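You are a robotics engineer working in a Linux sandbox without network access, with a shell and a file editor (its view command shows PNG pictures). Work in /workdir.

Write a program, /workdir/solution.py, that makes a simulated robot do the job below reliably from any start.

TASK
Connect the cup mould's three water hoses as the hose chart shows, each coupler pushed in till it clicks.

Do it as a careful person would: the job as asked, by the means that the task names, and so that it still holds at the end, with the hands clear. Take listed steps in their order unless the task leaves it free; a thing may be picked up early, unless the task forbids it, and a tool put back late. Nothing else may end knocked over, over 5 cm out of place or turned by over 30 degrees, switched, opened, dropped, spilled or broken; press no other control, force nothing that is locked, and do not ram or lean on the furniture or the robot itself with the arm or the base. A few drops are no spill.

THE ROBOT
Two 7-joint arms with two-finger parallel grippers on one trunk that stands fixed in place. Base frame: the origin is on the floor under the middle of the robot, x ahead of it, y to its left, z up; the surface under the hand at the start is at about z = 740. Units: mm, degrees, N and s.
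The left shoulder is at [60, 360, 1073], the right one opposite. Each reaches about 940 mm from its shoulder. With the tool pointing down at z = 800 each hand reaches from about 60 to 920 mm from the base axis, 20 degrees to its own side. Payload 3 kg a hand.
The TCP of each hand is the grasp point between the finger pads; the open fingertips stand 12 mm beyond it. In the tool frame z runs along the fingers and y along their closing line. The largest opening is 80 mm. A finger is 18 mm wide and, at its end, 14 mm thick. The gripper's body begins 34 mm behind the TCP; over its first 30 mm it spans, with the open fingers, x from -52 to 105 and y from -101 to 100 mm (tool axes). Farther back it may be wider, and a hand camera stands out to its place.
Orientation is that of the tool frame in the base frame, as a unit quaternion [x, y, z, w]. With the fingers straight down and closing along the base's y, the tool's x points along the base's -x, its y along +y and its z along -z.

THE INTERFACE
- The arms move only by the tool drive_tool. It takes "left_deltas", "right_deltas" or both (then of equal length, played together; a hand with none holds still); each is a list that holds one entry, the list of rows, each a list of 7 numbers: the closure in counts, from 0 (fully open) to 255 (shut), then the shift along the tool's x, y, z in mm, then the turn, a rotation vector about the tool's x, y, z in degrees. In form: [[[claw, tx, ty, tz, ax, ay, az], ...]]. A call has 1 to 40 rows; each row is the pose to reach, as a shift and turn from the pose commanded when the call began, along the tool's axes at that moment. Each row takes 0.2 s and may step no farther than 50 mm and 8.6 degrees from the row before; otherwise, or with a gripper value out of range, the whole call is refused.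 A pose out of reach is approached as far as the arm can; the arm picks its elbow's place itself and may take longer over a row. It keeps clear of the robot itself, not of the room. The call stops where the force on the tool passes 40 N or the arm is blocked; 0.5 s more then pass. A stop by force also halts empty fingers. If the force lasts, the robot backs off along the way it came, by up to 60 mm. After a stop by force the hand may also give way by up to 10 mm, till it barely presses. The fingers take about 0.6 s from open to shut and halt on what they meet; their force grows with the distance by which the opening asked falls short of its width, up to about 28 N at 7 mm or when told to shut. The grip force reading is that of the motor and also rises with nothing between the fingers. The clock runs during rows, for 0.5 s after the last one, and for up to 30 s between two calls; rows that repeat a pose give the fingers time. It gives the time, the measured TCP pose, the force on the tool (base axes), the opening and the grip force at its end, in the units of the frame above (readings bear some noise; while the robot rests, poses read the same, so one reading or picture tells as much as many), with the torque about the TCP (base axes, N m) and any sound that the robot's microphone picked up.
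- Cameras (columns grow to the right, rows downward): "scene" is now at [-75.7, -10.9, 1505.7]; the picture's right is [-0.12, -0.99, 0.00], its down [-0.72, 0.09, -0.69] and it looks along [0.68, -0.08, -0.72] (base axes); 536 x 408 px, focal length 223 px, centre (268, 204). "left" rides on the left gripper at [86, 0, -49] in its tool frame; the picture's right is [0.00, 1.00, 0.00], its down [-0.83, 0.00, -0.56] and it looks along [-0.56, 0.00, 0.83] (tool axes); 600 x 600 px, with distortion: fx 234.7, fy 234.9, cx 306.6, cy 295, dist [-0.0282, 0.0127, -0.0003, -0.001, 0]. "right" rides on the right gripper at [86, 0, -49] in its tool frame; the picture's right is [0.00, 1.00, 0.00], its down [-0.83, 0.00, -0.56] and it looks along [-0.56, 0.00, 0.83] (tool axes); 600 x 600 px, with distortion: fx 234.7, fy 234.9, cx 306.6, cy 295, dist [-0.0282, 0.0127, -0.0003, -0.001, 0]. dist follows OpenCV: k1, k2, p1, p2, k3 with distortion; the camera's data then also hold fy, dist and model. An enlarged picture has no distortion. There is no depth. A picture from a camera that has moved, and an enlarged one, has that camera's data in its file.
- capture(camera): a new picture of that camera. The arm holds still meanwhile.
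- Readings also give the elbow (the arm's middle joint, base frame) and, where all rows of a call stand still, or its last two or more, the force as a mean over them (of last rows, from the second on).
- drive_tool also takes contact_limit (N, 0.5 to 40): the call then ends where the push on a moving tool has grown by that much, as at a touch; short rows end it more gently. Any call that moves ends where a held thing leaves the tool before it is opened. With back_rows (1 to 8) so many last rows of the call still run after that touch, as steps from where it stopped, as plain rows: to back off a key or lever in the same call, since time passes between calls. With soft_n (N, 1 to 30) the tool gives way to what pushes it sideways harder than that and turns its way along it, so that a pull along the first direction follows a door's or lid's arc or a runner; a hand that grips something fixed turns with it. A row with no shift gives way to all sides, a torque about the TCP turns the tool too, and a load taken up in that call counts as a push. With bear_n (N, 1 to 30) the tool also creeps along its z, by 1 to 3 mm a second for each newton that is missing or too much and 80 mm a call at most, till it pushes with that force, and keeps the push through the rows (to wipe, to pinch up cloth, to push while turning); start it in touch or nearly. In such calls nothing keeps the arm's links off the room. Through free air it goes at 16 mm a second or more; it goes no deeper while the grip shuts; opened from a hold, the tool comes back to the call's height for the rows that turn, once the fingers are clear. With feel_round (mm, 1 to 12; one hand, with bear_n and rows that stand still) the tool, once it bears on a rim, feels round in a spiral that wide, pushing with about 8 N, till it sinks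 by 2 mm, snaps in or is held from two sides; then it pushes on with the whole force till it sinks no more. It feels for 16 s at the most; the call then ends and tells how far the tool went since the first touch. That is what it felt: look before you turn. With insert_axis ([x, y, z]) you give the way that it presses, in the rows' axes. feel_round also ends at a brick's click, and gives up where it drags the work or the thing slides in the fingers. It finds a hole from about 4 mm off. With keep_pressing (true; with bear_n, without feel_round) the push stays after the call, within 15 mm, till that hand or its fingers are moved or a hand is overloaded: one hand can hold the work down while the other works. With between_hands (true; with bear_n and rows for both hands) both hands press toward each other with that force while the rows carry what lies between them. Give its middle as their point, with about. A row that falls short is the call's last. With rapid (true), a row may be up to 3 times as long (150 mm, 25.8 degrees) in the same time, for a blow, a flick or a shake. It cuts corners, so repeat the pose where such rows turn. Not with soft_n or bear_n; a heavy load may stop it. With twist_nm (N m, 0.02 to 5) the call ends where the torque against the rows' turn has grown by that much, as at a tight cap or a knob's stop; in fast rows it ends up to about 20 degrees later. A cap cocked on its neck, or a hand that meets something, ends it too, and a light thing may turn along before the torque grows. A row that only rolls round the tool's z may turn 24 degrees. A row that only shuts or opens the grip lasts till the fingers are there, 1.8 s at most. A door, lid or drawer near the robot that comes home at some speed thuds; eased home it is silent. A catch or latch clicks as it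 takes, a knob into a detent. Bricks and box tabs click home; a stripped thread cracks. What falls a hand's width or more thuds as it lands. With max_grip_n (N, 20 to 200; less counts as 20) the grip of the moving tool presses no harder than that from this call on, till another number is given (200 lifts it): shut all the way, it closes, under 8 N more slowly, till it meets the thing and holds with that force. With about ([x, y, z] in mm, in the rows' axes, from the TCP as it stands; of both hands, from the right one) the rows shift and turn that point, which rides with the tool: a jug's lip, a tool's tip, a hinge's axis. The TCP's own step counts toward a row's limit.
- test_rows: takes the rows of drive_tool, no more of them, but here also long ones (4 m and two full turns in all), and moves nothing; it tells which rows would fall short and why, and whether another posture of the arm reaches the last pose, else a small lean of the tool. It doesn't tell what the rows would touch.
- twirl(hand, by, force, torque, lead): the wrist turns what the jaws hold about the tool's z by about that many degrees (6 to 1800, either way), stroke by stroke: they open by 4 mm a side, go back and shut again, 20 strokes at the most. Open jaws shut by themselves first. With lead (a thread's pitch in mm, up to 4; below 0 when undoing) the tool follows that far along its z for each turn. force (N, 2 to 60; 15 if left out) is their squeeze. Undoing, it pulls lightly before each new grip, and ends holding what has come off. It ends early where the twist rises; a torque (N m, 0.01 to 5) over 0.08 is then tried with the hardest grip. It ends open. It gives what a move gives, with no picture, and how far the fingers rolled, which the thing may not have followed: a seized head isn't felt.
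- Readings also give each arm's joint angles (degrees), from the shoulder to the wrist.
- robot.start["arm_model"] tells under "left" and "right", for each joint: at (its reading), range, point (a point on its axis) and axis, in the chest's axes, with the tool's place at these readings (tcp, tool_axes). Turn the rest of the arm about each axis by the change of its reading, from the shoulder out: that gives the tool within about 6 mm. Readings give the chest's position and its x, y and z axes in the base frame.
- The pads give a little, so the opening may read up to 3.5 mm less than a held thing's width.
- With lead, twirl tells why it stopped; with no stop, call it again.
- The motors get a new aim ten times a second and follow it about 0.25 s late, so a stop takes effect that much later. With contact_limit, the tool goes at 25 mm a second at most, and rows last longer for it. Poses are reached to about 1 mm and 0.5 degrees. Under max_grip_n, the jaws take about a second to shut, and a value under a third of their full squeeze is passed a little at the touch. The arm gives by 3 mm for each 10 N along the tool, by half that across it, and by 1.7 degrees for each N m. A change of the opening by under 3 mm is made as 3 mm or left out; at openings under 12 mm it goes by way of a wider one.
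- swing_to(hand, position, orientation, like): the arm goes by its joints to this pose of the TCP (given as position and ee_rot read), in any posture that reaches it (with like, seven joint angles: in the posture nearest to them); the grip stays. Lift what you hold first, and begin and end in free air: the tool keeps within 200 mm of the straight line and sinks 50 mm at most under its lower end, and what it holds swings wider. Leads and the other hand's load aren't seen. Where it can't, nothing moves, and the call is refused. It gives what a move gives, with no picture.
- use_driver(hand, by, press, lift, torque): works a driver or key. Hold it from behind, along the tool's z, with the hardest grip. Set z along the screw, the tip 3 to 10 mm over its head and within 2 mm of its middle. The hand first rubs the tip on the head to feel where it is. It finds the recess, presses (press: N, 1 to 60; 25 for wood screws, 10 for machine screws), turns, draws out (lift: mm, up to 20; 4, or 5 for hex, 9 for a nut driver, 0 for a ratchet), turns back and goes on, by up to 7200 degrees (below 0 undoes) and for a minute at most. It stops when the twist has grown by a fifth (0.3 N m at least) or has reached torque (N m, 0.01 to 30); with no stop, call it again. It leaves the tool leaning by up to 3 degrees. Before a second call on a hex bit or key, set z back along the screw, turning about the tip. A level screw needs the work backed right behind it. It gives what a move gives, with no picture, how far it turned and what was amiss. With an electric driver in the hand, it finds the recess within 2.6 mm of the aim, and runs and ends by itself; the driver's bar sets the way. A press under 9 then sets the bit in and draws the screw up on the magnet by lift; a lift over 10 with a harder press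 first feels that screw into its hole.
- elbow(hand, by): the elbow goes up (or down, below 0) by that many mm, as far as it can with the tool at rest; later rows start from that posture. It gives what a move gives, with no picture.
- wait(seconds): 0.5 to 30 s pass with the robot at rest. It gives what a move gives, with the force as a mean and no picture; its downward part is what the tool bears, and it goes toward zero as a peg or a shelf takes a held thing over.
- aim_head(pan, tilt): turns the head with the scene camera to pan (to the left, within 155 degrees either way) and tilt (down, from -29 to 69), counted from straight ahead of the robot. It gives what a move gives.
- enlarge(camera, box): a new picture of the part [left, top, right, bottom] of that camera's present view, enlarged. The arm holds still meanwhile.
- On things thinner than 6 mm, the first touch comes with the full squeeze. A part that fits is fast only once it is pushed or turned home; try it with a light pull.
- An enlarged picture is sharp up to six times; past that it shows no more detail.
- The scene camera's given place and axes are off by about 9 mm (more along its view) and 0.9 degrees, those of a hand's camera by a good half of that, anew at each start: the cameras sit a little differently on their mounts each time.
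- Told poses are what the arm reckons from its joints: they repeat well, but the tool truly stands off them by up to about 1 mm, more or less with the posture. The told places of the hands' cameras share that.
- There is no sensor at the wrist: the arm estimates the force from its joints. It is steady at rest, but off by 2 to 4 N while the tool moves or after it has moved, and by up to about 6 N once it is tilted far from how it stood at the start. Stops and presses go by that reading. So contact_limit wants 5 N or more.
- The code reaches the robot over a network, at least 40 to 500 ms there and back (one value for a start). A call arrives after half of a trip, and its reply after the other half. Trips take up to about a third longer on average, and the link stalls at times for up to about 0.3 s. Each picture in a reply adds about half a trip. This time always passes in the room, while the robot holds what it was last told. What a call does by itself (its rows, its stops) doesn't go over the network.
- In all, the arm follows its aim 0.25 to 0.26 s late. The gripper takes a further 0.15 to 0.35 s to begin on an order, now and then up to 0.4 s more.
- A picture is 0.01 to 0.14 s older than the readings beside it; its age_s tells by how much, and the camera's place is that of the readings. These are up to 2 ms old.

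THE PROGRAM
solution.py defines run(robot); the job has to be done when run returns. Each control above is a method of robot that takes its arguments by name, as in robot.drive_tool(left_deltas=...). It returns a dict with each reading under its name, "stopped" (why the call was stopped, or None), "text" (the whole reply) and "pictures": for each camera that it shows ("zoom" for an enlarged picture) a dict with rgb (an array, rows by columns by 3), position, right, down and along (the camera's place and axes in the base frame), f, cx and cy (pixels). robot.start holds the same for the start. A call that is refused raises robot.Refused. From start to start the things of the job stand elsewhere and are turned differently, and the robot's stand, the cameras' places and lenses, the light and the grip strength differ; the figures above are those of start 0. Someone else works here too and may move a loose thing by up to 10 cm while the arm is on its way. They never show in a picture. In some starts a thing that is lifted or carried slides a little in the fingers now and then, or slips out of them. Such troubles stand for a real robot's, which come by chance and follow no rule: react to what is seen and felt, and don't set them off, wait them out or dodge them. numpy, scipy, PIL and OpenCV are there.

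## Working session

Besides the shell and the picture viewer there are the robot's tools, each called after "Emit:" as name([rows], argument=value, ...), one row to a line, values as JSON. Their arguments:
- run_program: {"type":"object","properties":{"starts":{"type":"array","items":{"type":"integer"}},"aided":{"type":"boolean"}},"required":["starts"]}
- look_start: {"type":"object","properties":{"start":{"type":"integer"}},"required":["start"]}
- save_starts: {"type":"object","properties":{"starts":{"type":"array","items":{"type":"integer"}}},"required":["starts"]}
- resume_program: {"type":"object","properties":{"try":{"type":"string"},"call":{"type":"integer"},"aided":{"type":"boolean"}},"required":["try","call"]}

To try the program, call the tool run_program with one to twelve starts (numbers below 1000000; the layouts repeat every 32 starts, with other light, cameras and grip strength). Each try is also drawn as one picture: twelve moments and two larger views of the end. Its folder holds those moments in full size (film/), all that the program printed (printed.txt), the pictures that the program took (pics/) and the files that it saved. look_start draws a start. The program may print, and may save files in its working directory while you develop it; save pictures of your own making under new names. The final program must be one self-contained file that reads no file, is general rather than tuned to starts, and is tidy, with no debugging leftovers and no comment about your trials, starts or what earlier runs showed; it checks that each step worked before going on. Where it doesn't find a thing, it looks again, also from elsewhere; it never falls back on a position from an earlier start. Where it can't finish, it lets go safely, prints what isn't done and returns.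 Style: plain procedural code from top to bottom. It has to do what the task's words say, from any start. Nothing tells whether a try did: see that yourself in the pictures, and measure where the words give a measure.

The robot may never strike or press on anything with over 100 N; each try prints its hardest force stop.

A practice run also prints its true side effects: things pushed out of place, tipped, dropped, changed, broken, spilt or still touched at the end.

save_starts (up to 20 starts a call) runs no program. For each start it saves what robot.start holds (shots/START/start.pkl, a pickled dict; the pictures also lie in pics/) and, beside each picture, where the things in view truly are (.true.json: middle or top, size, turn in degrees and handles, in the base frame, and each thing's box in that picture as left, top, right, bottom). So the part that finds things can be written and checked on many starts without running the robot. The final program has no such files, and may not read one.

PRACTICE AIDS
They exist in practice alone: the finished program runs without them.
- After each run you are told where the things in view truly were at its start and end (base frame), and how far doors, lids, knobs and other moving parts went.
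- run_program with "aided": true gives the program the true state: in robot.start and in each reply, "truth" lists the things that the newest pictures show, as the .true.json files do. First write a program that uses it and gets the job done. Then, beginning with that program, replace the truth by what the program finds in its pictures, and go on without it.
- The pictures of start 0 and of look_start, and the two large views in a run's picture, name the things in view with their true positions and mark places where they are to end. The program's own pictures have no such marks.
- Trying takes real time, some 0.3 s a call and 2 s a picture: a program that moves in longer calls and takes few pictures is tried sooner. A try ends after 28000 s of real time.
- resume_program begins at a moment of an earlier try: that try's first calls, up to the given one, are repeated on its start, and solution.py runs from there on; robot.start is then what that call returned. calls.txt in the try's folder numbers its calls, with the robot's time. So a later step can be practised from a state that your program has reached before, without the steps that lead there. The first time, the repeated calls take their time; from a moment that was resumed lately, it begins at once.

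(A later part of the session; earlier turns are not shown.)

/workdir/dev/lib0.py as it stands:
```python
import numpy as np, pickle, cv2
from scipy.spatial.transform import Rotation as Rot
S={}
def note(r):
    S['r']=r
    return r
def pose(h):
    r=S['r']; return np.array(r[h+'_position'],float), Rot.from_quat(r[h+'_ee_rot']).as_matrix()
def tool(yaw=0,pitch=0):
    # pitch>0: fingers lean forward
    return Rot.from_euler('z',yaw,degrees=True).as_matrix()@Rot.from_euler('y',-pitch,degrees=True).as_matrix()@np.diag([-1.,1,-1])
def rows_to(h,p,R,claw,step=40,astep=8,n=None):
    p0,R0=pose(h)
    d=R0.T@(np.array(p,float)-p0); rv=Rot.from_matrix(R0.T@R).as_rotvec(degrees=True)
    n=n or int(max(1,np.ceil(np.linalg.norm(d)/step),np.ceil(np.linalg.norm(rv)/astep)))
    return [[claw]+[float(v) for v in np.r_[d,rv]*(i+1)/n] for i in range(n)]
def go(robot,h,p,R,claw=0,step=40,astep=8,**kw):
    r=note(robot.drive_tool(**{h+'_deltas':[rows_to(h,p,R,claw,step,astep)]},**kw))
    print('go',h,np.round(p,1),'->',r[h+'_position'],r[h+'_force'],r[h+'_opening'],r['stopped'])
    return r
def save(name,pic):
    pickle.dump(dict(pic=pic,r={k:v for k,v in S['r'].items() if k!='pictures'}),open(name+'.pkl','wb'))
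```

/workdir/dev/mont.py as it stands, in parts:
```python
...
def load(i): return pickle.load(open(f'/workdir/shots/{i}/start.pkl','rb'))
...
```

Emit:
run_program(starts=[0], aided=true)

```text
start 0: the program ran to its end; ended at 29 s after 21 calls; force stops 0; side effects: none; picture: runs/004_start0/film.png
truly, at the start (base frame, mm): blue hose middle [484.0, 64.0, 746.0]; blue coupler middle [604.0, 106.0, 749.0], turned -7.0 degrees; blue coupler middle [589.0, -9.0, 750.0], turned 176.0 degrees; black hose middle [595.0, 18.0, 745.0]; black coupler middle [710.0, 69.0, 749.0], turned -2.0 degrees; black coupler middle [706.0, -41.0, 749.0], turned -1.0 degrees; red hose middle [544.0, -162.0, 745.0]; red coupler middle [697.0, -145.0, 749.0], turned -22.0 degrees; red coupler middle [619.0, -296.0, 749.0], turned -41.0 degrees; steel dowel middle [640.0, -605.0, 768.0], turned -90.0 degrees; steel dowel middle [696.0, -605.0, 768.0], turned -90.0 degrees; finger pad middle [558.0, -616.0, 755.0], turned -90.0 degrees; dowel block middle [668.0, -605.0, 751.0], turned -90.0 degrees
truly, at the end (base frame, mm): blue hose middle [484.0, 64.0, 746.0]; blue coupler middle [604.0, 106.0, 749.0], turned -7.0 degrees; blue coupler middle [589.0, -9.0, 750.0], turned 176.0 degrees; black hose middle [595.0, 18.0, 745.0]; black coupler middle [710.0, 69.0, 749.0], turned -2.0 degrees; black coupler middle [706.0, -41.0, 749.0], turned -1.0 degrees; red hose middle [544.0, -162.0, 745.0]; red coupler middle [697.0, -145.0, 749.0], turned -22.0 degrees; red coupler middle [619.0, -296.0, 749.0], turned -41.0 degrees; finger pad middle [558.0, -616.0, 755.0], turned -90.0 degrees; steel dowel middle [640.0, -605.0, 768.0], turned -90.0 degrees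; dowel block middle [668.0, -605.0, 751.0], turned -90.0 degrees; steel dowel middle [696.0, -605.0, 768.0], turned -90.0 degrees; gripper finger middle [558.0, -728.0, 780.0], turned 90.0 degrees
9.8] [0.5, -0.2, 1.3] 80.0 None
t: 1.9
left_position: [649.7, 129.5, 899.8]
left_ee_rot: [0.002, 0.985, 0.0, 0.174]
left_force: [0.5, -0.2, 1.3]
left_torque: [-0.01, 0.02, -0.16]
left_opening: 80.0
left_grasp_force: 0.0
left_joint angles: [22.4, 22.2, -1.7, 122.0, -21.2, 18.1, 39.9]
left_elbow: [241.9, 286.9, 1333.8]
right_position: [580.6, -361.4, 1079.1]
right_ee_rot: [-0.001, 1.0, 0.0, 0.001]
right_force: [-1.9, -0.5, -1.8]
right_torque: [-0.07, -0.21, 0.07]
right_opening: 80.0
right_grasp_force: 0.0
right_joint angles: [-0.4, -5.0, 0.3, 123.2, 0.0, 61.7, -0.3]
right_elbow: [115.0, -359.9, 1395.1]
left joints allow a turn about the tool's z of: [270.0, -130.0]
chest position: [0.1, 0.1, 1073.0]
chest axes: [[1.0, -0.0001, -0.0001], [0.0001, 1.0, 0.0], [0.0001, 0.0, 1.0]]
head pan, tilt: [-7.0, 46.5]
dict_keys(['stopped', 'text', 't', 'left_position', 'left_ee_rot', 'left_force', 'left_torque', 'left_opening', 'left_grasp_force', 'left_joint angles', 'left_elbow', 'right_position', 'right_ee_rot', 'right_force', 'right_torque', 'right_opening', 'right_grasp_force', 'right_joint angles', 'right_elbow', "left joints allow a turn about the tool's z of", 'chest position', 'chest axes', 'head pan, tilt', 'truth', 'pictures']) dict_keys([])
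taken
dict_keys(['stopped', 'text', 'taken', 'truth', 'pictures'])
go left [700 150 830] -> [700.5, 151.0, 830.2] [0.8, -1.7, 2.3] 80.0 None
2.70 times; it has an f, cx and cy of its own
{'position': array([601.6, 150.7, 829.7]), 'right': array([0.0018, 1.    , 0.0025]), 'down': array([ 0.4343, -0.003 ,  0.9007]), 'along': array([ 9.007e-01, -5.000e-04, -4.343e-01]), 'f': 633.4, 'cx': 289.9, 'cy': 313.5, 'age_s': 0.109, 'rgb': (600, 600, 3)}
go left [ 700 -110  830] -> [701.6, -110.7, 831.1] [0.5, -2.2, -0.2] 80.0 None
go left [600 106 800] -> [600.0, 106.2, 798.6] [1.6, -1.6, -1.5] 80.0 None
go left [600 106 800] -> [600.8, 106.2, 800.0] [-0.5, 0.2, 0.5] 80.0 None
go left [600  50 900] -> [600.5, 50.6, 900.3] [0.3, 1.1, 0.7] 80.0 None
go right [ 600 -200  950] -> [600.4, -200.3, 949.9] [-5.0, 0.4, -4.5] 80.0 None
go left [ 450  450 1050] -> [449.7, 449.9, 1049.4] [-0.7, -0.9, -0.3] 80.0 None
go right [ 450 -500 1050] -> [449.7, -499.3, 1051.4] [-1.9, -1.3, -1.4] 80.0 None
{'position': array([ -75.7,  -10.9, 1505.7]), 'right': array([-0.122 , -0.9925,  0.    ]), 'down': array([-0.7194,  0.0884, -0.6889]), 'along': array([ 0.6838, -0.0841, -0.7248]), 'f': 747.3, 'cx': 261.3, 'cy': 250.9, 'age_s': 0.11, 'rgb': (408, 536, 3)}
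```

```bash
cd /workdir; ls -R runs/004_start0 | head -80; cat runs/004_start0/calls.txt | cut -c1-200; cat > dev/m.py <<'E'
import pickle,sys,cv2,numpy as np
# m.py out cols files...
out=sys.argv[1]; cols=int(sys.argv[2]); ims=[]
for f in sys.argv[3:]:
    if f.endswith('.pkl'): im=pickle.load(open(f,'rb'))['pic']['rgb'][:,:,::-1].copy()
    else: im=cv2.imread(f)
    cv2.putText(im,f.split('/')[-1][:-4],(5,18),0,0.6,(0,255,255),2); ims.append(im)
H=max(i.shape[0] for i in ims);W=max(i.shape[1] for i in ims)
rows=-(-len(ims)//cols);M=np.zeros((rows*H,cols*W,3),np.uint8)
for k,i in enumerate(ims): M[k//cols*H:k//cols*H+i.shape[0],k%cols*W:k%cols*W+i.shape[1]]=i
import os
s=float(os.environ.get('S',1))
if s!=1: M=cv2.resize(M,None,fx=s,fy=s,interpolation=cv2.INTER_AREA)
cv2.imwrite('/workdir/v/'+out+'.png',M)
E
cd runs/004_start0; D=$(dirname $(find . -name a.pkl)); cd $D; python3 /workdir/dev/m.py a 3 b.pkl bz.pkl cz.pkl dz.pkl ez.pkl fz.pkl
```

```text
runs/004_start0:
a.pkl
b.pkl
bz.pkl
c.pkl
calls.txt
cz.pkl
d.pkl
dz.pkl
ez.pkl
f.pkl
film
film.png
fz.pkl
gz.pkl
hz.pkl
pics
printed.txt
solution.py

runs/004_start0/film:
00_0s.png
01_0s.png
02_7s.png
03_7s.png
04_14s.png
05_14s.png
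06_21s.png
07_21s.png
08_28s.png
09_28s.png
10_29s.png
11_29s.png

runs/004_start0/pics:
000_left.json
000_left.png
000_right.json
000_right.png
000_scene.json
000_scene.png
002_left.json
002_left.png
004_left.json
004_left.png
005_zoom.json
005_zoom.png
008_left.json
008_left.png
009_zoom.json
009_zoom.png
011_left.json
011_left.png
012_zoom.json
012_zoom.png
015_zoom.json
015_zoom.png
019_right.json
019_right.png
020_zoom.json
020_zoom.png
024_zoom.json
024_zoom.png
025_zoom.json
025_zoom.png
1 1.9 s drive_tool
2 2.1 s capture
3 3.8 s drive_tool
4 4.1 s capture
5 4.6 s enlarge
6 7.0 s drive_tool
7 7.3 s capture
8 8.0 s enlarge
9 10.4 s drive_tool
10 10.7 s capture
11 11.2 s enlarge
12 14.1 s drive_tool
13 14.4 s enlarge
14 17.4 s drive_tool
15 20.7 s drive_tool
16 21.0 s capture
17 21.5 s enlarge
18 24.8 s drive_tool
19 28.4 s drive_tool
20 28.6 s enlarge
21 29.1 s enlarge
```

View /workdir/v/a.png

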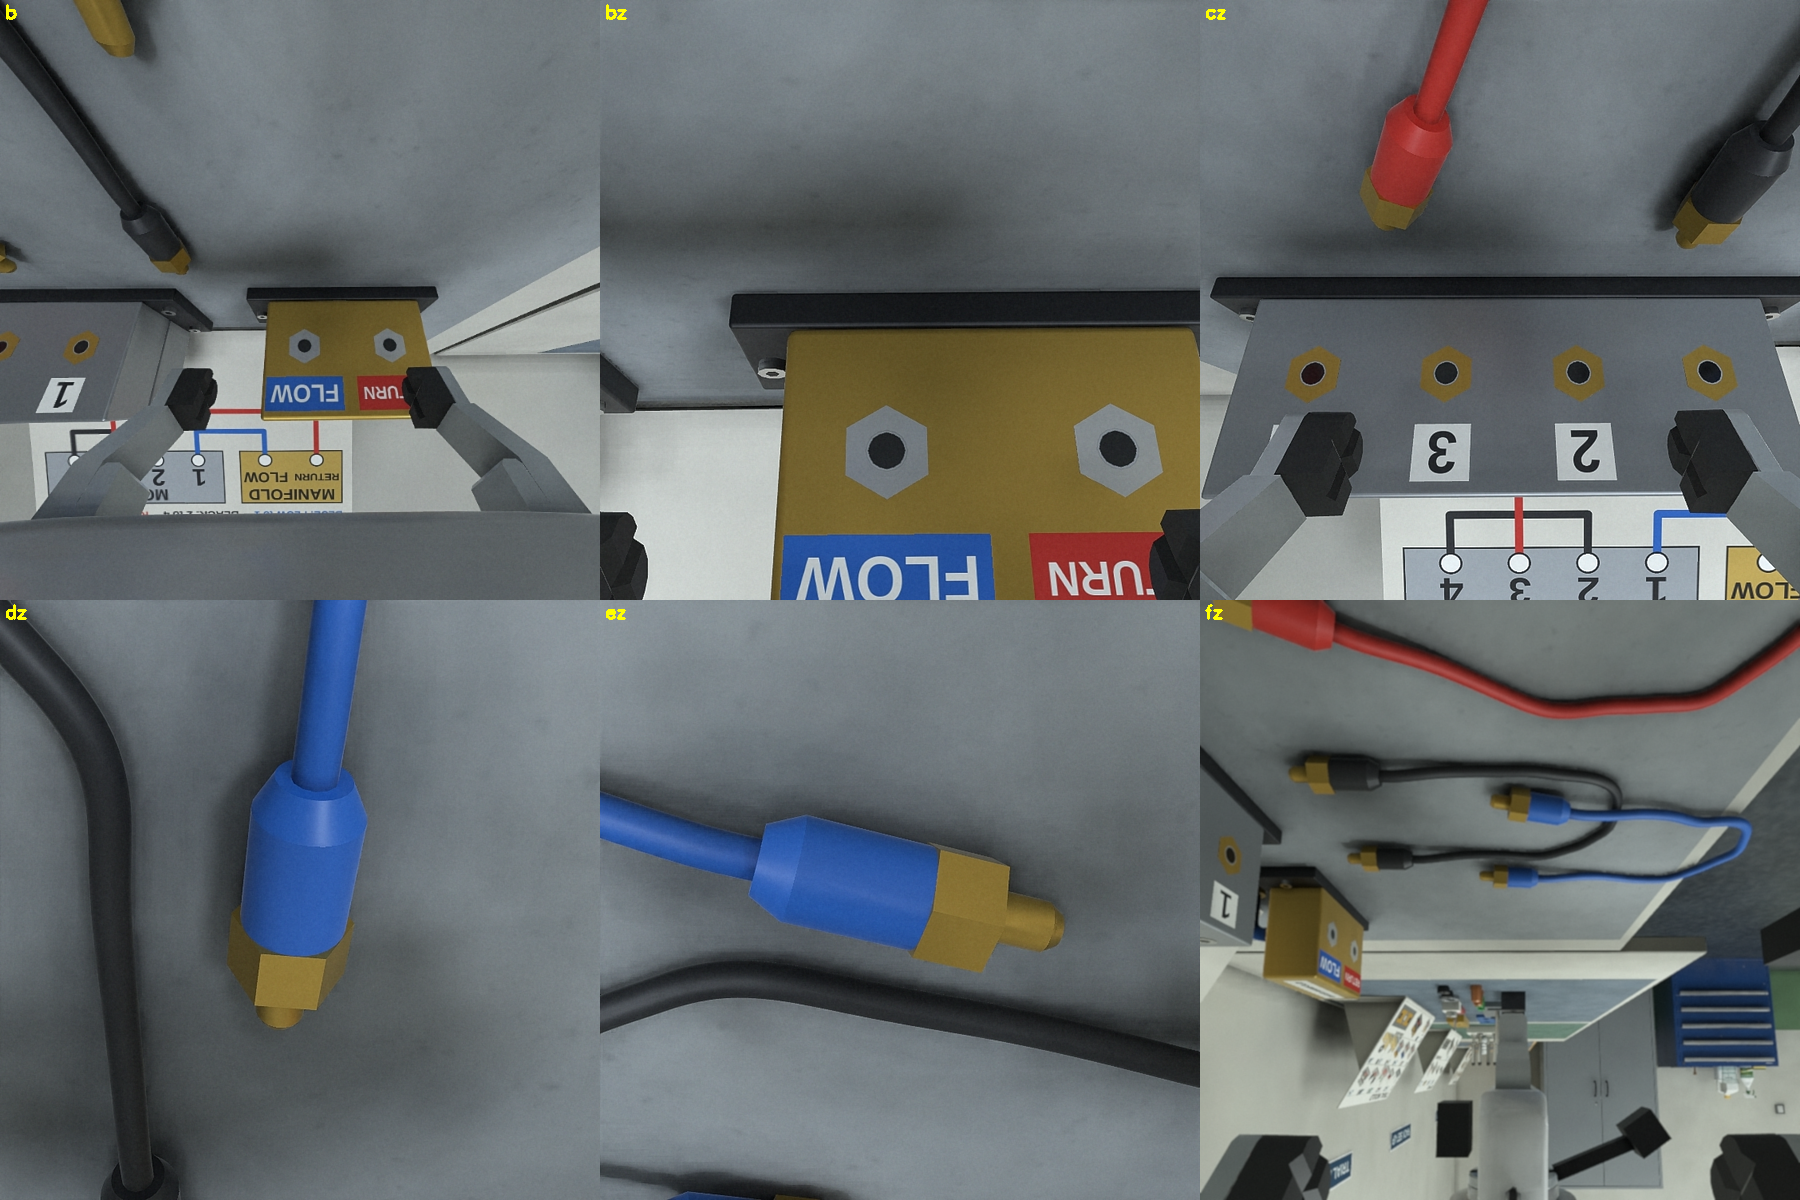

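```bash
cd /workdir/runs/004_start0; python3 /workdir/dev/m.py a 3 gz.pkl hz.pkl f.pkl; cat > /workdir/dev/geo.py <<'E'
import numpy as np,pickle,cv2
def L(f): return pickle.load(open(f,'rb'))
def axes(p): return np.array([p['right'],p['down'],p['along']])
def ray(p,u,v):
    K=np.array([[p['f'],0,p['cx']],[0,p.get('fy',p['f']),p['cy']],[0,0,1]])
    x,y=cv2.undistortPoints(np.array([[[u,v]]],float),K,np.array(p.get('dist',np.zeros(5)),float))[0,0]
    d=axes(p).T@np.array([x,y,1]); return d/np.linalg.norm(d)
def tri(obs):
    A=np.zeros((3,3));b=np.zeros(3)
    for p,u,v in obs:
        d=ray(p,u,v);M=np.eye(3)-np.outer(d,d);A+=M;b+=M@p['position']
    X=np.linalg.solve(A,b)
    return X,[np.linalg.norm(np.cross(X-p['position'],ray(p,u,v))) for p,u,v in obs]
def hit(p,u,v,ax,val):
    d=ray(p,u,v); return p['position']+d*(val-p['position'][ax])/d[ax]
def proj(p,X):
    q=(np.atleast_2d(X)-p['position'])@axes(p).T
    K=np.array([[p['f'],0,p['cx']],[0,p.get('fy',p['f']),p['cy']],[0,0,1]])
    return cv2.projectPoints(q,np.zeros(3),np.zeros(3),K,np.array(p.get('dist',np.zeros(5)),float))[0][:,0]
E
cd /workdir/dev; python3 - <<'E'
from geo import *
np.set_printoptions(precision=1,suppress=True)
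D='/workdir/runs/004_start0/'
b,bz,cz,ez,fz,dz=[L(D+n+'.pkl')['pic'] for n in ['b','bz','cz','ez','fz','dz']]
X,e=tri([(b,81,347),(cz,510,372)]);print(X,e)
print(tri([(b,81,347),(cz,510,372),(fz,30,255)]))
print('flow',tri([(bz,286,451),(fz,133,333)]))
x=X[0]
for u,v in [(510,372),(378,372),(246,372),(112,372),(235,372),(257,372),(246,346),(246,402),(246,495),(246,298),(60,299),(560,298),(215,424),(270,481)]: print((u,v),hit(cz,u,v,0,x))
for u,v in [(286,451),(518,448),(268,451),(305,451),(246,451),(328,451),(188,334),(185,535),(391,535)]: print((u,v),hit(bz,u,v,0,x))
print(hit(b,262,417,0,x),hit(b,420,300,0,x))
for u,v in [(158,258),(193,268),(327,297),(398,317),(462,331),(206,215),(182,321),(410,293),(402,338),(20,199),(12,243)]: print((u,v),hit(ez,u,v,2,749))
E
```

```text
[774.9 -18.8 788.2] [np.float64(0.849051538592907), np.float64(0.8490515385930796)]
(array([777.2, -20.2, 787. ]), [np.float64(1.6731767197160203), np.float64(2.37110168449651), np.float64(2.6194368800521426)])
flow (array([778.1, 148.9, 785.1]), [np.float64(2.2221495762008803), np.float64(2.2221495762009114)])
(510, 372) [774.9 -18.7 787.4]
(378, 372) [774.9 -78.7 787.5]
(246, 372) [ 774.9 -138.4  787.6]
(112, 372) [ 774.9 -198.8  787.7]
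(235, 372) [ 774.9 -143.4  787.6]
(257, 372) [ 774.9 -133.5  787.6]
(246, 346) [ 774.9 -139.3  775.3]
(246, 402) [ 774.9 -137.5  800.8]
(246, 495) [ 774.9 -134.9  836.7]
(246, 298) [ 774.9 -141.1  750.7]
(60, 299) [ 774.9 -232.4  751.5]
(560, 298) [774.9  14.7 750.2]
(215, 424) [ 774.9 -150.   810. ]
(270, 481) [ 774.9 -125.6  831.8]
(286, 451) [774.9 149.4 788.1]
(518, 448) [774.9 213.3 787.5]
(268, 451) [774.9 144.5 788.1]
(305, 451) [774.9 154.7 788.1]
(246, 451) [774.9 138.4 788.1]
(328, 451) [774.9 161.  788.1]
(188, 334) [774.9 120.1 752.8]
(185, 535) [774.9 123.2 810. ]
(391, 535) [774.9 176.7 810.1]
[774.9 121.3 835.5] [774.9 243.5 751.1]
(158, 258) [578.2 112.9 749. ]
(193, 268) [584.  111.9 749. ]
(327, 297) [606.8 109.8 749. ]
(398, 317) [619.7 107.6 749. ]
(462, 331) [631.4 106.4 749. ]
(206, 215) [584.8 122.7 749. ]
(182, 321) [583.4 100.1 749. ]
(410, 293) [620.3 113.1 749. ]
(402, 338) [621.6 103.  749. ]
(20, 199) [556.3 120.5 749. ]
(12, 243) [554.9 111.8 749. ]
```

View /workdir/v/a.png

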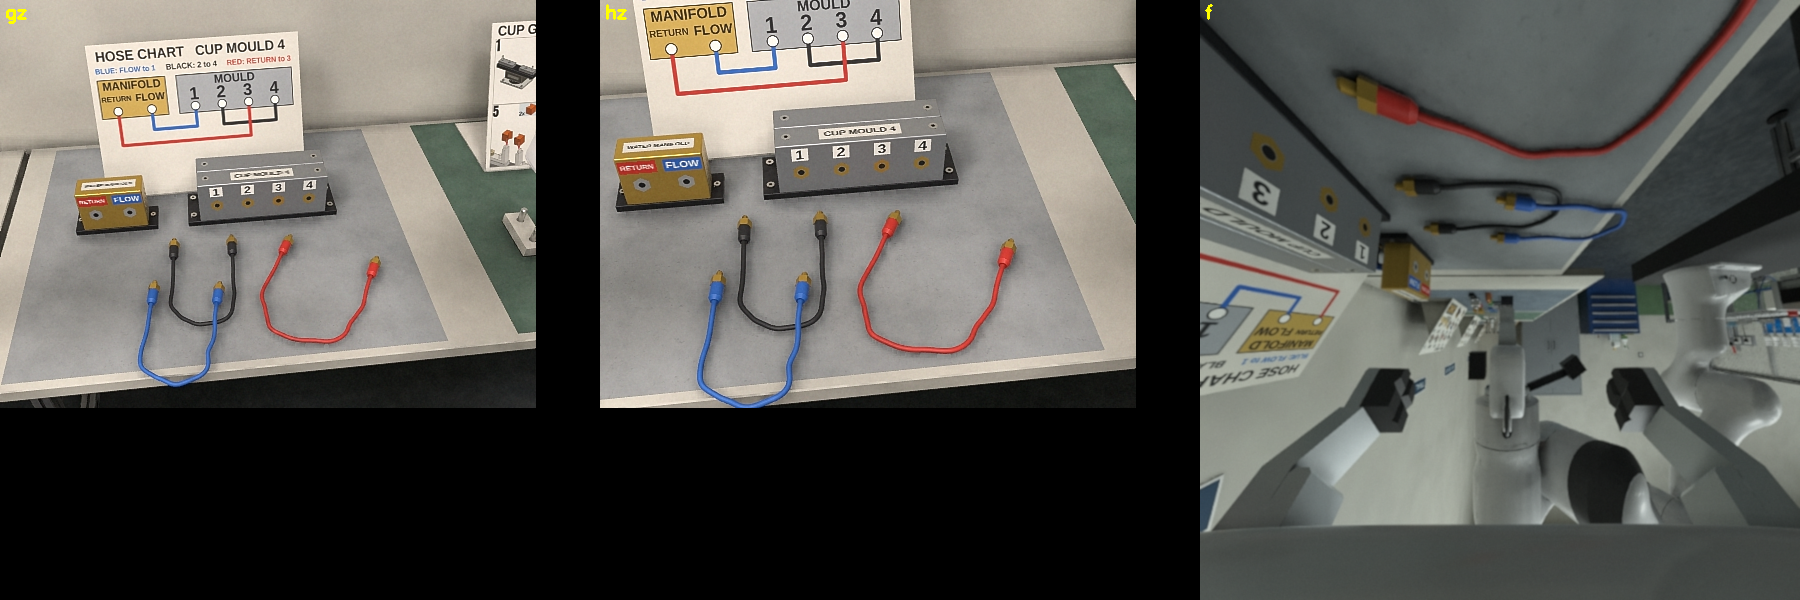

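```bash
cd /workdir; cat dev/lib0.py > solution.py; cat >> solution.py <<'E'
def run(robot):
    note(robot.start)
    r=go(robot,'left',[600,60,950],tool(0,0))
    r=go(robot,'right',[600,-170,1040],tool(90,56))
    r=robot.enlarge(camera='right',box=[180,170,430,420]); save('a',r['pictures']['zoom'])
    r=go(robot,'left',[600,60,950],tool(0,0),claw=255,step=1)
    r=robot.enlarge(camera='right',box=[250,200,360,310]); save('b',r['pictures']['zoom'])
    r=robot.capture(camera='left'); save('e',r['pictures']['left'])
    r=robot.enlarge(camera='left',box=[227,320,387,480]); save('f',r['pictures']['zoom'])
    r=go(robot,'left',[600,60,950],tool(-90,0),claw=190)
    r=robot.enlarge(camera='right',box=[180,170,430,420]); save('c',r['pictures']['zoom'])
    r=robot.enlarge(camera='right',box=[250,200,360,310]); save('d',r['pictures']['zoom'])
E
```

```text
(no output)
```

Emit:
run_program(starts=[0], aided=true)

```text
start 0: the program ran to its end; ended at 13 s after 10 calls; force stops 0; side effects: none; picture: runs/005_start0/film.png
truly, at the start (base frame, mm): blue hose middle [484.0, 64.0, 746.0]; blue coupler middle [604.0, 106.0, 749.0], turned -7.0 degrees; blue coupler middle [589.0, -9.0, 750.0], turned 176.0 degrees; black hose middle [595.0, 18.0, 745.0]; black coupler middle [710.0, 69.0, 749.0], turned -2.0 degrees; black coupler middle [706.0, -41.0, 749.0], turned -1.0 degrees; red hose middle [544.0, -162.0, 745.0]; red coupler middle [697.0, -145.0, 749.0], turned -22.0 degrees; red coupler middle [619.0, -296.0, 749.0], turned -41.0 degrees; steel dowel middle [640.0, -605.0, 768.0], turned -90.0 degrees; steel dowel middle [696.0, -605.0, 768.0], turned -90.0 degrees; finger pad middle [558.0, -616.0, 755.0], turned -90.0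 degrees; dowel block middle [668.0, -605.0, 751.0], turned -90.0 degrees
truly, at the end (base frame, mm): blue hose middle [484.0, 64.0, 746.0]; blue coupler middle [604.0, 106.0, 749.0], turned -7.0 degrees; blue coupler middle [589.0, -9.0, 750.0], turned 176.0 degrees; black hose middle [595.0, 18.0, 745.0]; black coupler middle [710.0, 69.0, 749.0], turned -2.0 degrees; black coupler middle [706.0, -41.0, 749.0], turned -1.0 degrees; red hose middle [544.0, -162.0, 745.0]; red coupler middle [697.0, -145.0, 749.0], turned -22.0 degrees; red coupler middle [619.0, -296.0, 749.0], turned -41.0 degrees; hose chart middle [982.0, -1.0, 873.0], turned -89.0 degrees
go left [600  60 950] -> [600.3, 60.1, 950.8] [0.0, -1.1, 0.0] 80.0 None
go right [ 600 -170 1040] -> [600.0, -170.4, 1040.1] [-4.0, -1.5, -4.0] 80.0 None
go left [600  60 950] -> [600.0, 59.6, 950.1] [0.5, -1.1, 1.6] 0.0 None
go left [600  60 950] -> [600.0, 60.1, 950.0] [2.0, -0.9, 0.5] 20.0 None
```

```bash
cd /workdir/runs/005*; python3 /workdir/dev/m.py a 3 a.pkl b.pkl e.pkl c.pkl d.pkl f.pkl
```

```text
(no output)
```

View /workdir/v/a.png

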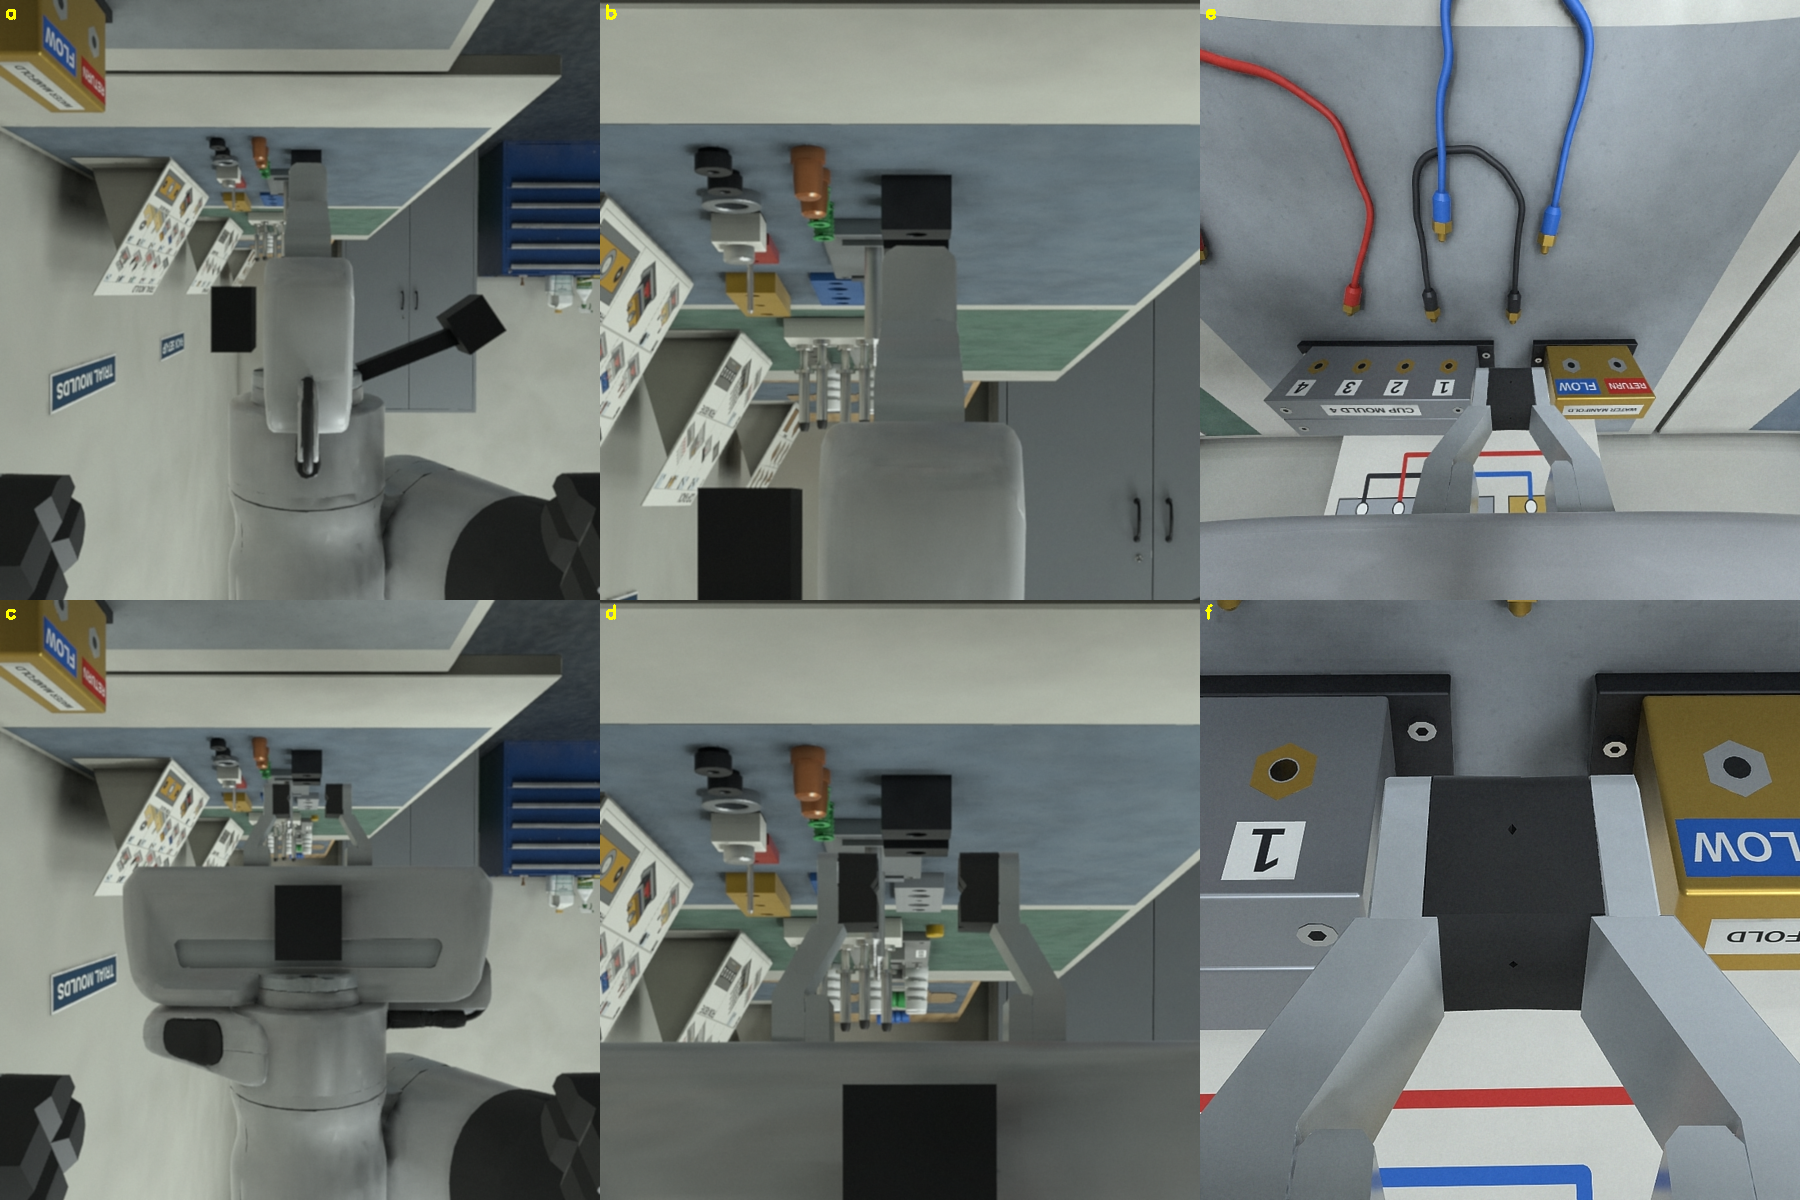

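```bash
cd /workdir/dev; python3 - <<'E'
from geo import *
np.set_printoptions(precision=1,suppress=True)
D='/workdir/runs/005_start0/'
a,b,c,d,e,f=[L(D+n+'.pkl')['pic'] for n in 'abcdef']
T=np.array([600,60,950])
print('box',hit(a,211,287,1,60-21)-T,hit(a,253,287,1,39)-T,hit(a,211,352,1,39)-T)
print('cam',hit(a,472,295,1,45)-T,hit(a,505,329,1,45)-T)
print('body',hit(b,222,423,1,-35)-T,hit(b,422,423,1,-35)-T)
print('finger',hit(b,283,248,1,48)-T,hit(b,355,248,1,48)-T)
print('box front',hit(c,275,286,1,8)-T,hit(c,341,286,1,8)-T)
for u,v in [(222,253),(240,253),(278,253),(272,285),(278,322),(358,253),(398,253),(418,253),(418,322),(462,392),(172,400)]: print((u,v),hit(d,u,v,1,51)-T)
print(hit(d,300,442,1,40)-T)
r=L(D+'f.pkl')['r']
P=np.array(r['left_position'])
for u,v in [(312,364),(244,410),(381,410),(222,316),(405,316),(231,177),(392,177),(312,229)]: print((u,v),hit(f,u,v,0,P[0]-8.75)-P)
E
```

```text
box [ 49.6 -21.   41.6] [ 27.1 -21.   41.5] [ 49.4 -21.   76.4]
cam [-92.1 -15.   45.2] [-110.3  -15.    63.7]
body [ 15.6 -95.   30.9] [-19.6 -95.   30.8]
finger [  6.8 -12.  -17. ] [-10.6 -12.  -17.1]
box front [ 13.9 -52.   41.3] [-17.8 -52.   41.2]
(222, 253) [ 21.7  -9.  -16.4]
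(240, 253) [ 17.3  -9.  -16.4]
(278, 253) [  8.1  -9.  -16.4]
(272, 285) [ 9.5 -9.  -8.7]
(278, 322) [ 8.  -9.   0.3]
(358, 253) [-11.4  -9.  -16.5]
(398, 253) [-21.1  -9.  -16.5]
(418, 253) [-26.   -9.  -16.6]
(418, 322) [-26.1  -9.    0.2]
(462, 392) [-36.9  -9.   17.2]
(172, 400) [33.7 -9.  19.4]
[  2.4 -20.   30.1]
(312, 364) [-8.8  2.   8. ]
(244, 410) [-8.8 -3.9 12. ]
(381, 410) [-8.8  7.8 12. ]
(222, 316) [-8.8 -6.4  3.5]
(405, 316) [-8.8 10.8  3.5]
(231, 177) [ -8.8  -6.5 -12.4]
(392, 177) [ -8.8  11.  -12.4]
(312, 229) [-8.8  2.2 -5.8]
```

```bash
cd /workdir; cat dev/lib0.py > solution.py; cat >> solution.py <<'E'
def tr(r,col='blue'):
    for t in r['truth']:
        if col in t['name']: print('   ',t['name'],t['centre'],t.get('yaw'),t.get('tilt'),t.get('corners'))
def sc(robot,n):
    r=robot.enlarge(camera='scene',box=[190,140,350,260]); save(n,r['pictures']['zoom']); tr(r)
def run(robot):
    note(robot.start)
    R=tool(-7,15)
    go(robot,'left',[596,107,800],R,claw=130)
    go(robot,'left',[596,107,755.5],R,claw=130,step=10)
    r=robot.enlarge(camera='left',box=[187,270,427,510]); save('a',r['pictures']['zoom'])
    r=note(robot.drive_tool(left_deltas=[[[255,0,0,0,0,0,0]]*2])); print(r['text'])
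    r=robot.enlarge(camera='left',box=[187,270,427,510]); save('b',r['pictures']['zoom']);tr(r)
    go(robot,'left',[596,107,792],R,claw=255,step=10)
    r=robot.enlarge(camera='left',box=[187,270,427,510]); save('c',r['pictures']['zoom']);tr(r)
    R=tool(0,15)
    go(robot,'left',[725,147.5,792],R,claw=255,step=15)
    r=robot.enlarge(camera='left',box=[187,270,427,510]); save('d',r['pictures']['zoom']);tr(r)
    go(robot,'right',[680,-50,860],tool(70,30))
    r=robot.enlarge(camera='right',box=[187,200,427,440]); save('e',r['pictures']['zoom']);tr(r)
    ax=list(pose('left')[1].T@np.array([1.,0,0]))
    r=note(robot.drive_tool(left_deltas=[[[255,0,0,0,0,0,0]]*20],bear_n=25,feel_round=5,insert_axis=ax)); print(r['text'],r.keys())
    r=robot.enlarge(camera='right',box=[187,200,427,440]); save('f',r['pictures']['zoom']);tr(r)
    r=robot.enlarge(camera='left',box=[187,270,427,510]); save('g',r['pictures']['zoom']);tr(r)
    r=note(robot.drive_tool(left_deltas=[[[140,0,0,0,0,0,0]]*2]))
    p,R=pose('left')
    go(robot,'left',p+[-15,0,60],R,claw=140,step=15)
    r=robot.capture(camera='left'); save('h',r['pictures']['left']);tr(r)
    go(robot,'left',[500,400,1000],R)
    go(robot,'right',[500,-400,1000],R)
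    sc(robot,'i')
E
```

```text
(no output)
```

Emit:
run_program(starts=[0], aided=true)

```text
start 0: the program ran to its end; ended at 46 s after 20 calls; force stops 0; side effects: none; picture: runs/006_start0/film.png
truly, at the start (base frame, mm): blue hose middle [484.0, 64.0, 746.0]; blue coupler middle [604.0, 106.0, 749.0], turned -7.0 degrees; blue coupler middle [589.0, -9.0, 750.0], turned 176.0 degrees; black hose middle [595.0, 18.0, 745.0]; black coupler middle [710.0, 69.0, 749.0], turned -2.0 degrees; black coupler middle [706.0, -41.0, 749.0], turned -1.0 degrees; red hose middle [544.0, -162.0, 745.0]; red coupler middle [697.0, -145.0, 749.0], turned -22.0 degrees; red coupler middle [619.0, -296.0, 749.0], turned -41.0 degrees; steel dowel middle [640.0, -605.0, 768.0], turned -90.0 degrees; steel dowel middle [696.0, -605.0, 768.0], turned -90.0 degrees; finger pad middle [558.0, -616.0, 755.0], turned -90.0 degrees; dowel block middle [668.0, -605.0, 751.0], turned -90.0 degrees
truly, at the end (base frame, mm): blue hose middle [592.0, 137.0, 748.0]; blue coupler middle [739.0, 149.0, 749.0], turned -61.0 degrees; blue coupler middle [611.0, -9.0, 750.0], turned 159.0 degrees; black hose middle [597.0, 22.0, 745.0]; black coupler middle [712.0, 70.0, 749.0], turned -13.0 degrees; black coupler middle [707.0, -41.0, 749.0], turned -1.0 degrees; red hose middle [544.0, -162.0, 745.0]; red coupler middle [697.0, -145.0, 749.0], turned -22.0 degrees; red coupler middle [619.0, -296.0, 749.0], turned -41.0 degrees; finger pad middle [558.0, -616.0, 755.0], turned -90.0 degrees; steel dowel middle [640.0, -605.0, 768.0], turned -90.0 degrees; dowel block middle [668.0, -605.0, 751.0], turned -90.0 degrees; steel dowel middle [696.0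, -605.0, 768.0], turned -90.0 degrees; gripper finger middle [558.0, -728.0, 780.0], turned 90.0 degrees
-1.29, 0.38]
left_torque: [0.08, 0.31, 0.02]
left_opening: 16.3
left_grasp_force: 27.9
left_joint angles: [16.2, 47.7, 0.7, 95.2, -12.5, 23.9, 27.0]
left_elbow: [337.1, 278.0, 1224.8]
right_position: [679.9, -49.8, 860.1]
right_ee_rot: [-0.553, 0.792, 0.148, 0.212]
right_force: [-1.7, -2.4, -5.1]
right_mean force: [-1.4, -2.56, -5.11]
right_torque: [0.32, -0.38, -0.06]
right_opening: 80.0
right_grasp_force: 0.0
right_joint angles: [1.7, 38.0, 25.6, 108.4, 24.0, 18.0, -71.9]
right_elbow: [312.1, -317.0, 1275.7]
left joints allow a turn about the tool's z of: [260.0, -130.0]
the left tool went since the first touch: [5.1, 3.3, -4.4]
chest position: [-0.2, 0.1, 1073.0]
chest axes: [[1.0, 0.0, 0.0002], [0.0, 1.0, 0.0], [-0.0002, 0.0, 1.0]]
head pan, tilt: [-7.0, 46.5] dict_keys(['stopped', 'text', 't', 'left_position', 'left_ee_rot', 'left_force', 'left_mean force', 'left_torque', 'left_opening', 'left_grasp_force', 'left_joint angles', 'left_elbow', 'right_position', 'right_ee_rot', 'right_force', 'right_mean force', 'right_torque', 'right_opening', 'right_grasp_force', 'right_joint angles', 'right_elbow', "left joints allow a turn about the tool's z of", 'the left tool went since the first touch', 'chest position', 'chest axes', 'head pan, tilt', 'truth', 'pictures'])
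    blue hose [600.0, 129.0, 776.0] None None [[529.0, 130.0, 763.0], [594.0, 9.0, 750.0], [732.0, 151.0, 782.0], [610.0, 188.0, 797.0]]
    blue coupler [753.0, 152.0, 770.0] -170.0 61 None
    blue coupler [607.0, -12.0, 750.0] 31.0 90 None
    blue hose [600.0, 129.0, 776.0] None None [[529.0, 130.0, 763.0], [594.0, 9.0, 750.0], [732.0, 151.0, 782.0], [610.0, 188.0, 797.0]]
    blue coupler [753.0, 152.0, 770.0] -170.0 61 None
    blue coupler [607.0, -12.0, 750.0] 31.0 90 None
go left [733.9 151.6 847.4] -> [735.7, 151.8, 847.8] [2.5, -1.8, 0.2] 36.5 None
    blue hose [592.0, 137.0, 748.0] None None [[523.0, 129.0, 750.0], [598.0, 12.0, 751.0], [716.0, 158.0, 749.0], [595.0, 205.0, 744.0]]
    blue coupler [739.0, 149.0, 749.0] -61.0 90 None
    blue coupler [611.0, -9.0, 750.0] 159.0 87 None
go left [ 500  400 1000] -> [501.6, 400.6, 1001.1] [-0.2, -4.4, -0.3] 80.0 None
go right [ 500 -400 1000] -> [500.4, -400.8, 1000.0] [-0.1, 0.3, -1.7] 80.0 None
    blue hose [592.0, 137.0, 748.0] None None [[523.0, 129.0, 750.0], [598.0, 12.0, 751.0], [716.0, 158.0, 749.0], [595.0, 205.0, 744.0]]
    blue coupler [739.0, 149.0, 749.0] -61.0 90 None
    blue coupler [611.0, -9.0, 750.0] 159.0 87 None
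```

```bash
cd /workdir/runs/006*; grep -v -e ^right_ -e chest -e elbow -e 'head pan' printed.txt | cut -c1-420; S=0.8 python3 /workdir/dev/m.py a 3 ?.pkl
```

```text
go left [596 107 800] -> [596.2, 106.8, 800.0] [-1.6, -2.0, -1.2] 39.0 None
go left [596.  107.  755.5] -> [596.4, 107.3, 760.5] [-0.3, 0.4, 6.3] 38.7 None
t: 5.9
left_position: [596.8, 104.1, 760.9]
left_ee_rot: [0.063, 0.989, -0.013, 0.134]
left_force: [-1.3, -4.5, 9.2]
left_mean force: [-1.81, -2.55, 9.43]
left_torque: [-0.16, -0.09, -0.07]
left_opening: 17.3
left_grasp_force: 28.4
left_joint angles: [28.1, 37.0, -4.4, 123.7, -19.7, 4.6, 37.2]
left joints allow a turn about the tool's z of: [280.0, -150.0]
    blue hose [485.0, 66.0, 746.0] None None [[430.0, 25.0, 746.0], [567.0, 0.0, 752.0], [580.0, 107.0, 749.0], [451.0, 122.0, 744.0]]
    blue coupler [604.0, 103.0, 749.0] 81.0 90 None
    blue coupler [591.0, -4.0, 750.0] -175.0 86 None
go left [596 107 792] -> [595.5, 109.1, 786.5] [-0.9, -2.3, -2.3] 16.6 None
    blue hose [485.0, 68.0, 758.0] None None [[431.0, 28.0, 747.0], [567.0, 1.0, 752.0], [579.0, 112.0, 776.0], [451.0, 125.0, 762.0]]
    blue coupler [603.0, 109.0, 774.0] 174.0 85 None
    blue coupler [591.0, -3.0, 750.0] 117.0 86 None
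go left [725.  147.5 792. ] -> [724.7, 148.4, 791.7] [0.3, -2.2, 0.0] 16.6 None
    blue hose [576.0, 123.0, 762.0] None None [[503.0, 118.0, 753.0], [583.0, 5.0, 752.0], [708.0, 148.0, 781.0], [584.0, 183.0, 768.0]]
    blue coupler [732.0, 148.0, 779.0] -171.0 85 None
    blue coupler [599.0, -13.0, 750.0] 88.0 86 None
go right [680 -50 860] -> [679.9, -51.0, 859.9] [-2.4, -2.5, -3.7] 80.0 None
    blue hose [577.0, 122.0, 763.0] None None [[503.0, 119.0, 754.0], [583.0, 5.0, 752.0], [709.0, 148.0, 782.0], [585.0, 183.0, 769.0]]
    blue coupler [733.0, 148.0, 780.0] -173.0 85 None
    blue coupler [599.0, -13.0, 750.0] 84.0 86 None
t: 33.7
left_position: [748.8, 150.9, 787.3]
left_ee_rot: [0.004, 0.992, 0.004, 0.125]
left_force: [-5.9, -3.3, 0.2]
left_mean force: [-6.39, -1.29, 0.38]
left_torque: [0.08, 0.31, 0.02]
left_opening: 16.3
left_grasp_force: 27.9
left_joint angles: [16.2, 47.7, 0.7, 95.2, -12.5, 23.9, 27.0]
left joints allow a turn about the tool's z of: [260.0, -130.0]
the left tool went since the first touch: [5.1, 3.3, -4.4]
    blue hose [600.0, 129.0, 776.0] None None [[529.0, 130.0, 763.0], [594.0, 9.0, 750.0], [732.0, 151.0, 782.0], [610.0, 188.0, 797.0]]
    blue coupler [753.0, 152.0, 770.0] -170.0 61 None
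    blue coupler [607.0, -12.0, 750.0] 31.0 90 None
    blue hose [600.0, 129.0, 776.0] None None [[529.0, 130.0, 763.0], [594.0, 9.0, 750.0], [732.0, 151.0, 782.0], [610.0, 188.0, 797.0]]
    blue coupler [753.0, 152.0, 770.0] -170.0 61 None
    blue coupler [607.0, -12.0, 750.0] 31.0 90 None
go left [733.9 151.6 847.4] -> [735.7, 151.8, 847.8] [2.5, -1.8, 0.2] 36.5 None
    blue hose [592.0, 137.0, 748.0] None None [[523.0, 129.0, 750.0], [598.0, 12.0, 751.0], [716.0, 158.0, 749.0], [595.0, 205.0, 744.0]]
    blue coupler [739.0, 149.0, 749.0] -61.0 90 None
    blue coupler [611.0, -9.0, 750.0] 159.0 87 None
go left [ 500  400 1000] -> [501.6, 400.6, 1001.1] [-0.2, -4.4, -0.3] 80.0 None
go right [ 500 -400 1000] -> [500.4, -400.8, 1000.0] [-0.1, 0.3, -1.7] 80.0 None
    blue hose [592.0, 137.0, 748.0] None None [[523.0, 129.0, 750.0], [598.0, 12.0, 751.0], [716.0, 158.0, 749.0], [595.0, 205.0, 744.0]]
    blue coupler [739.0, 149.0, 749.0] -61.0 90 None
    blue coupler [611.0, -9.0, 750.0] 159.0 87 None
```

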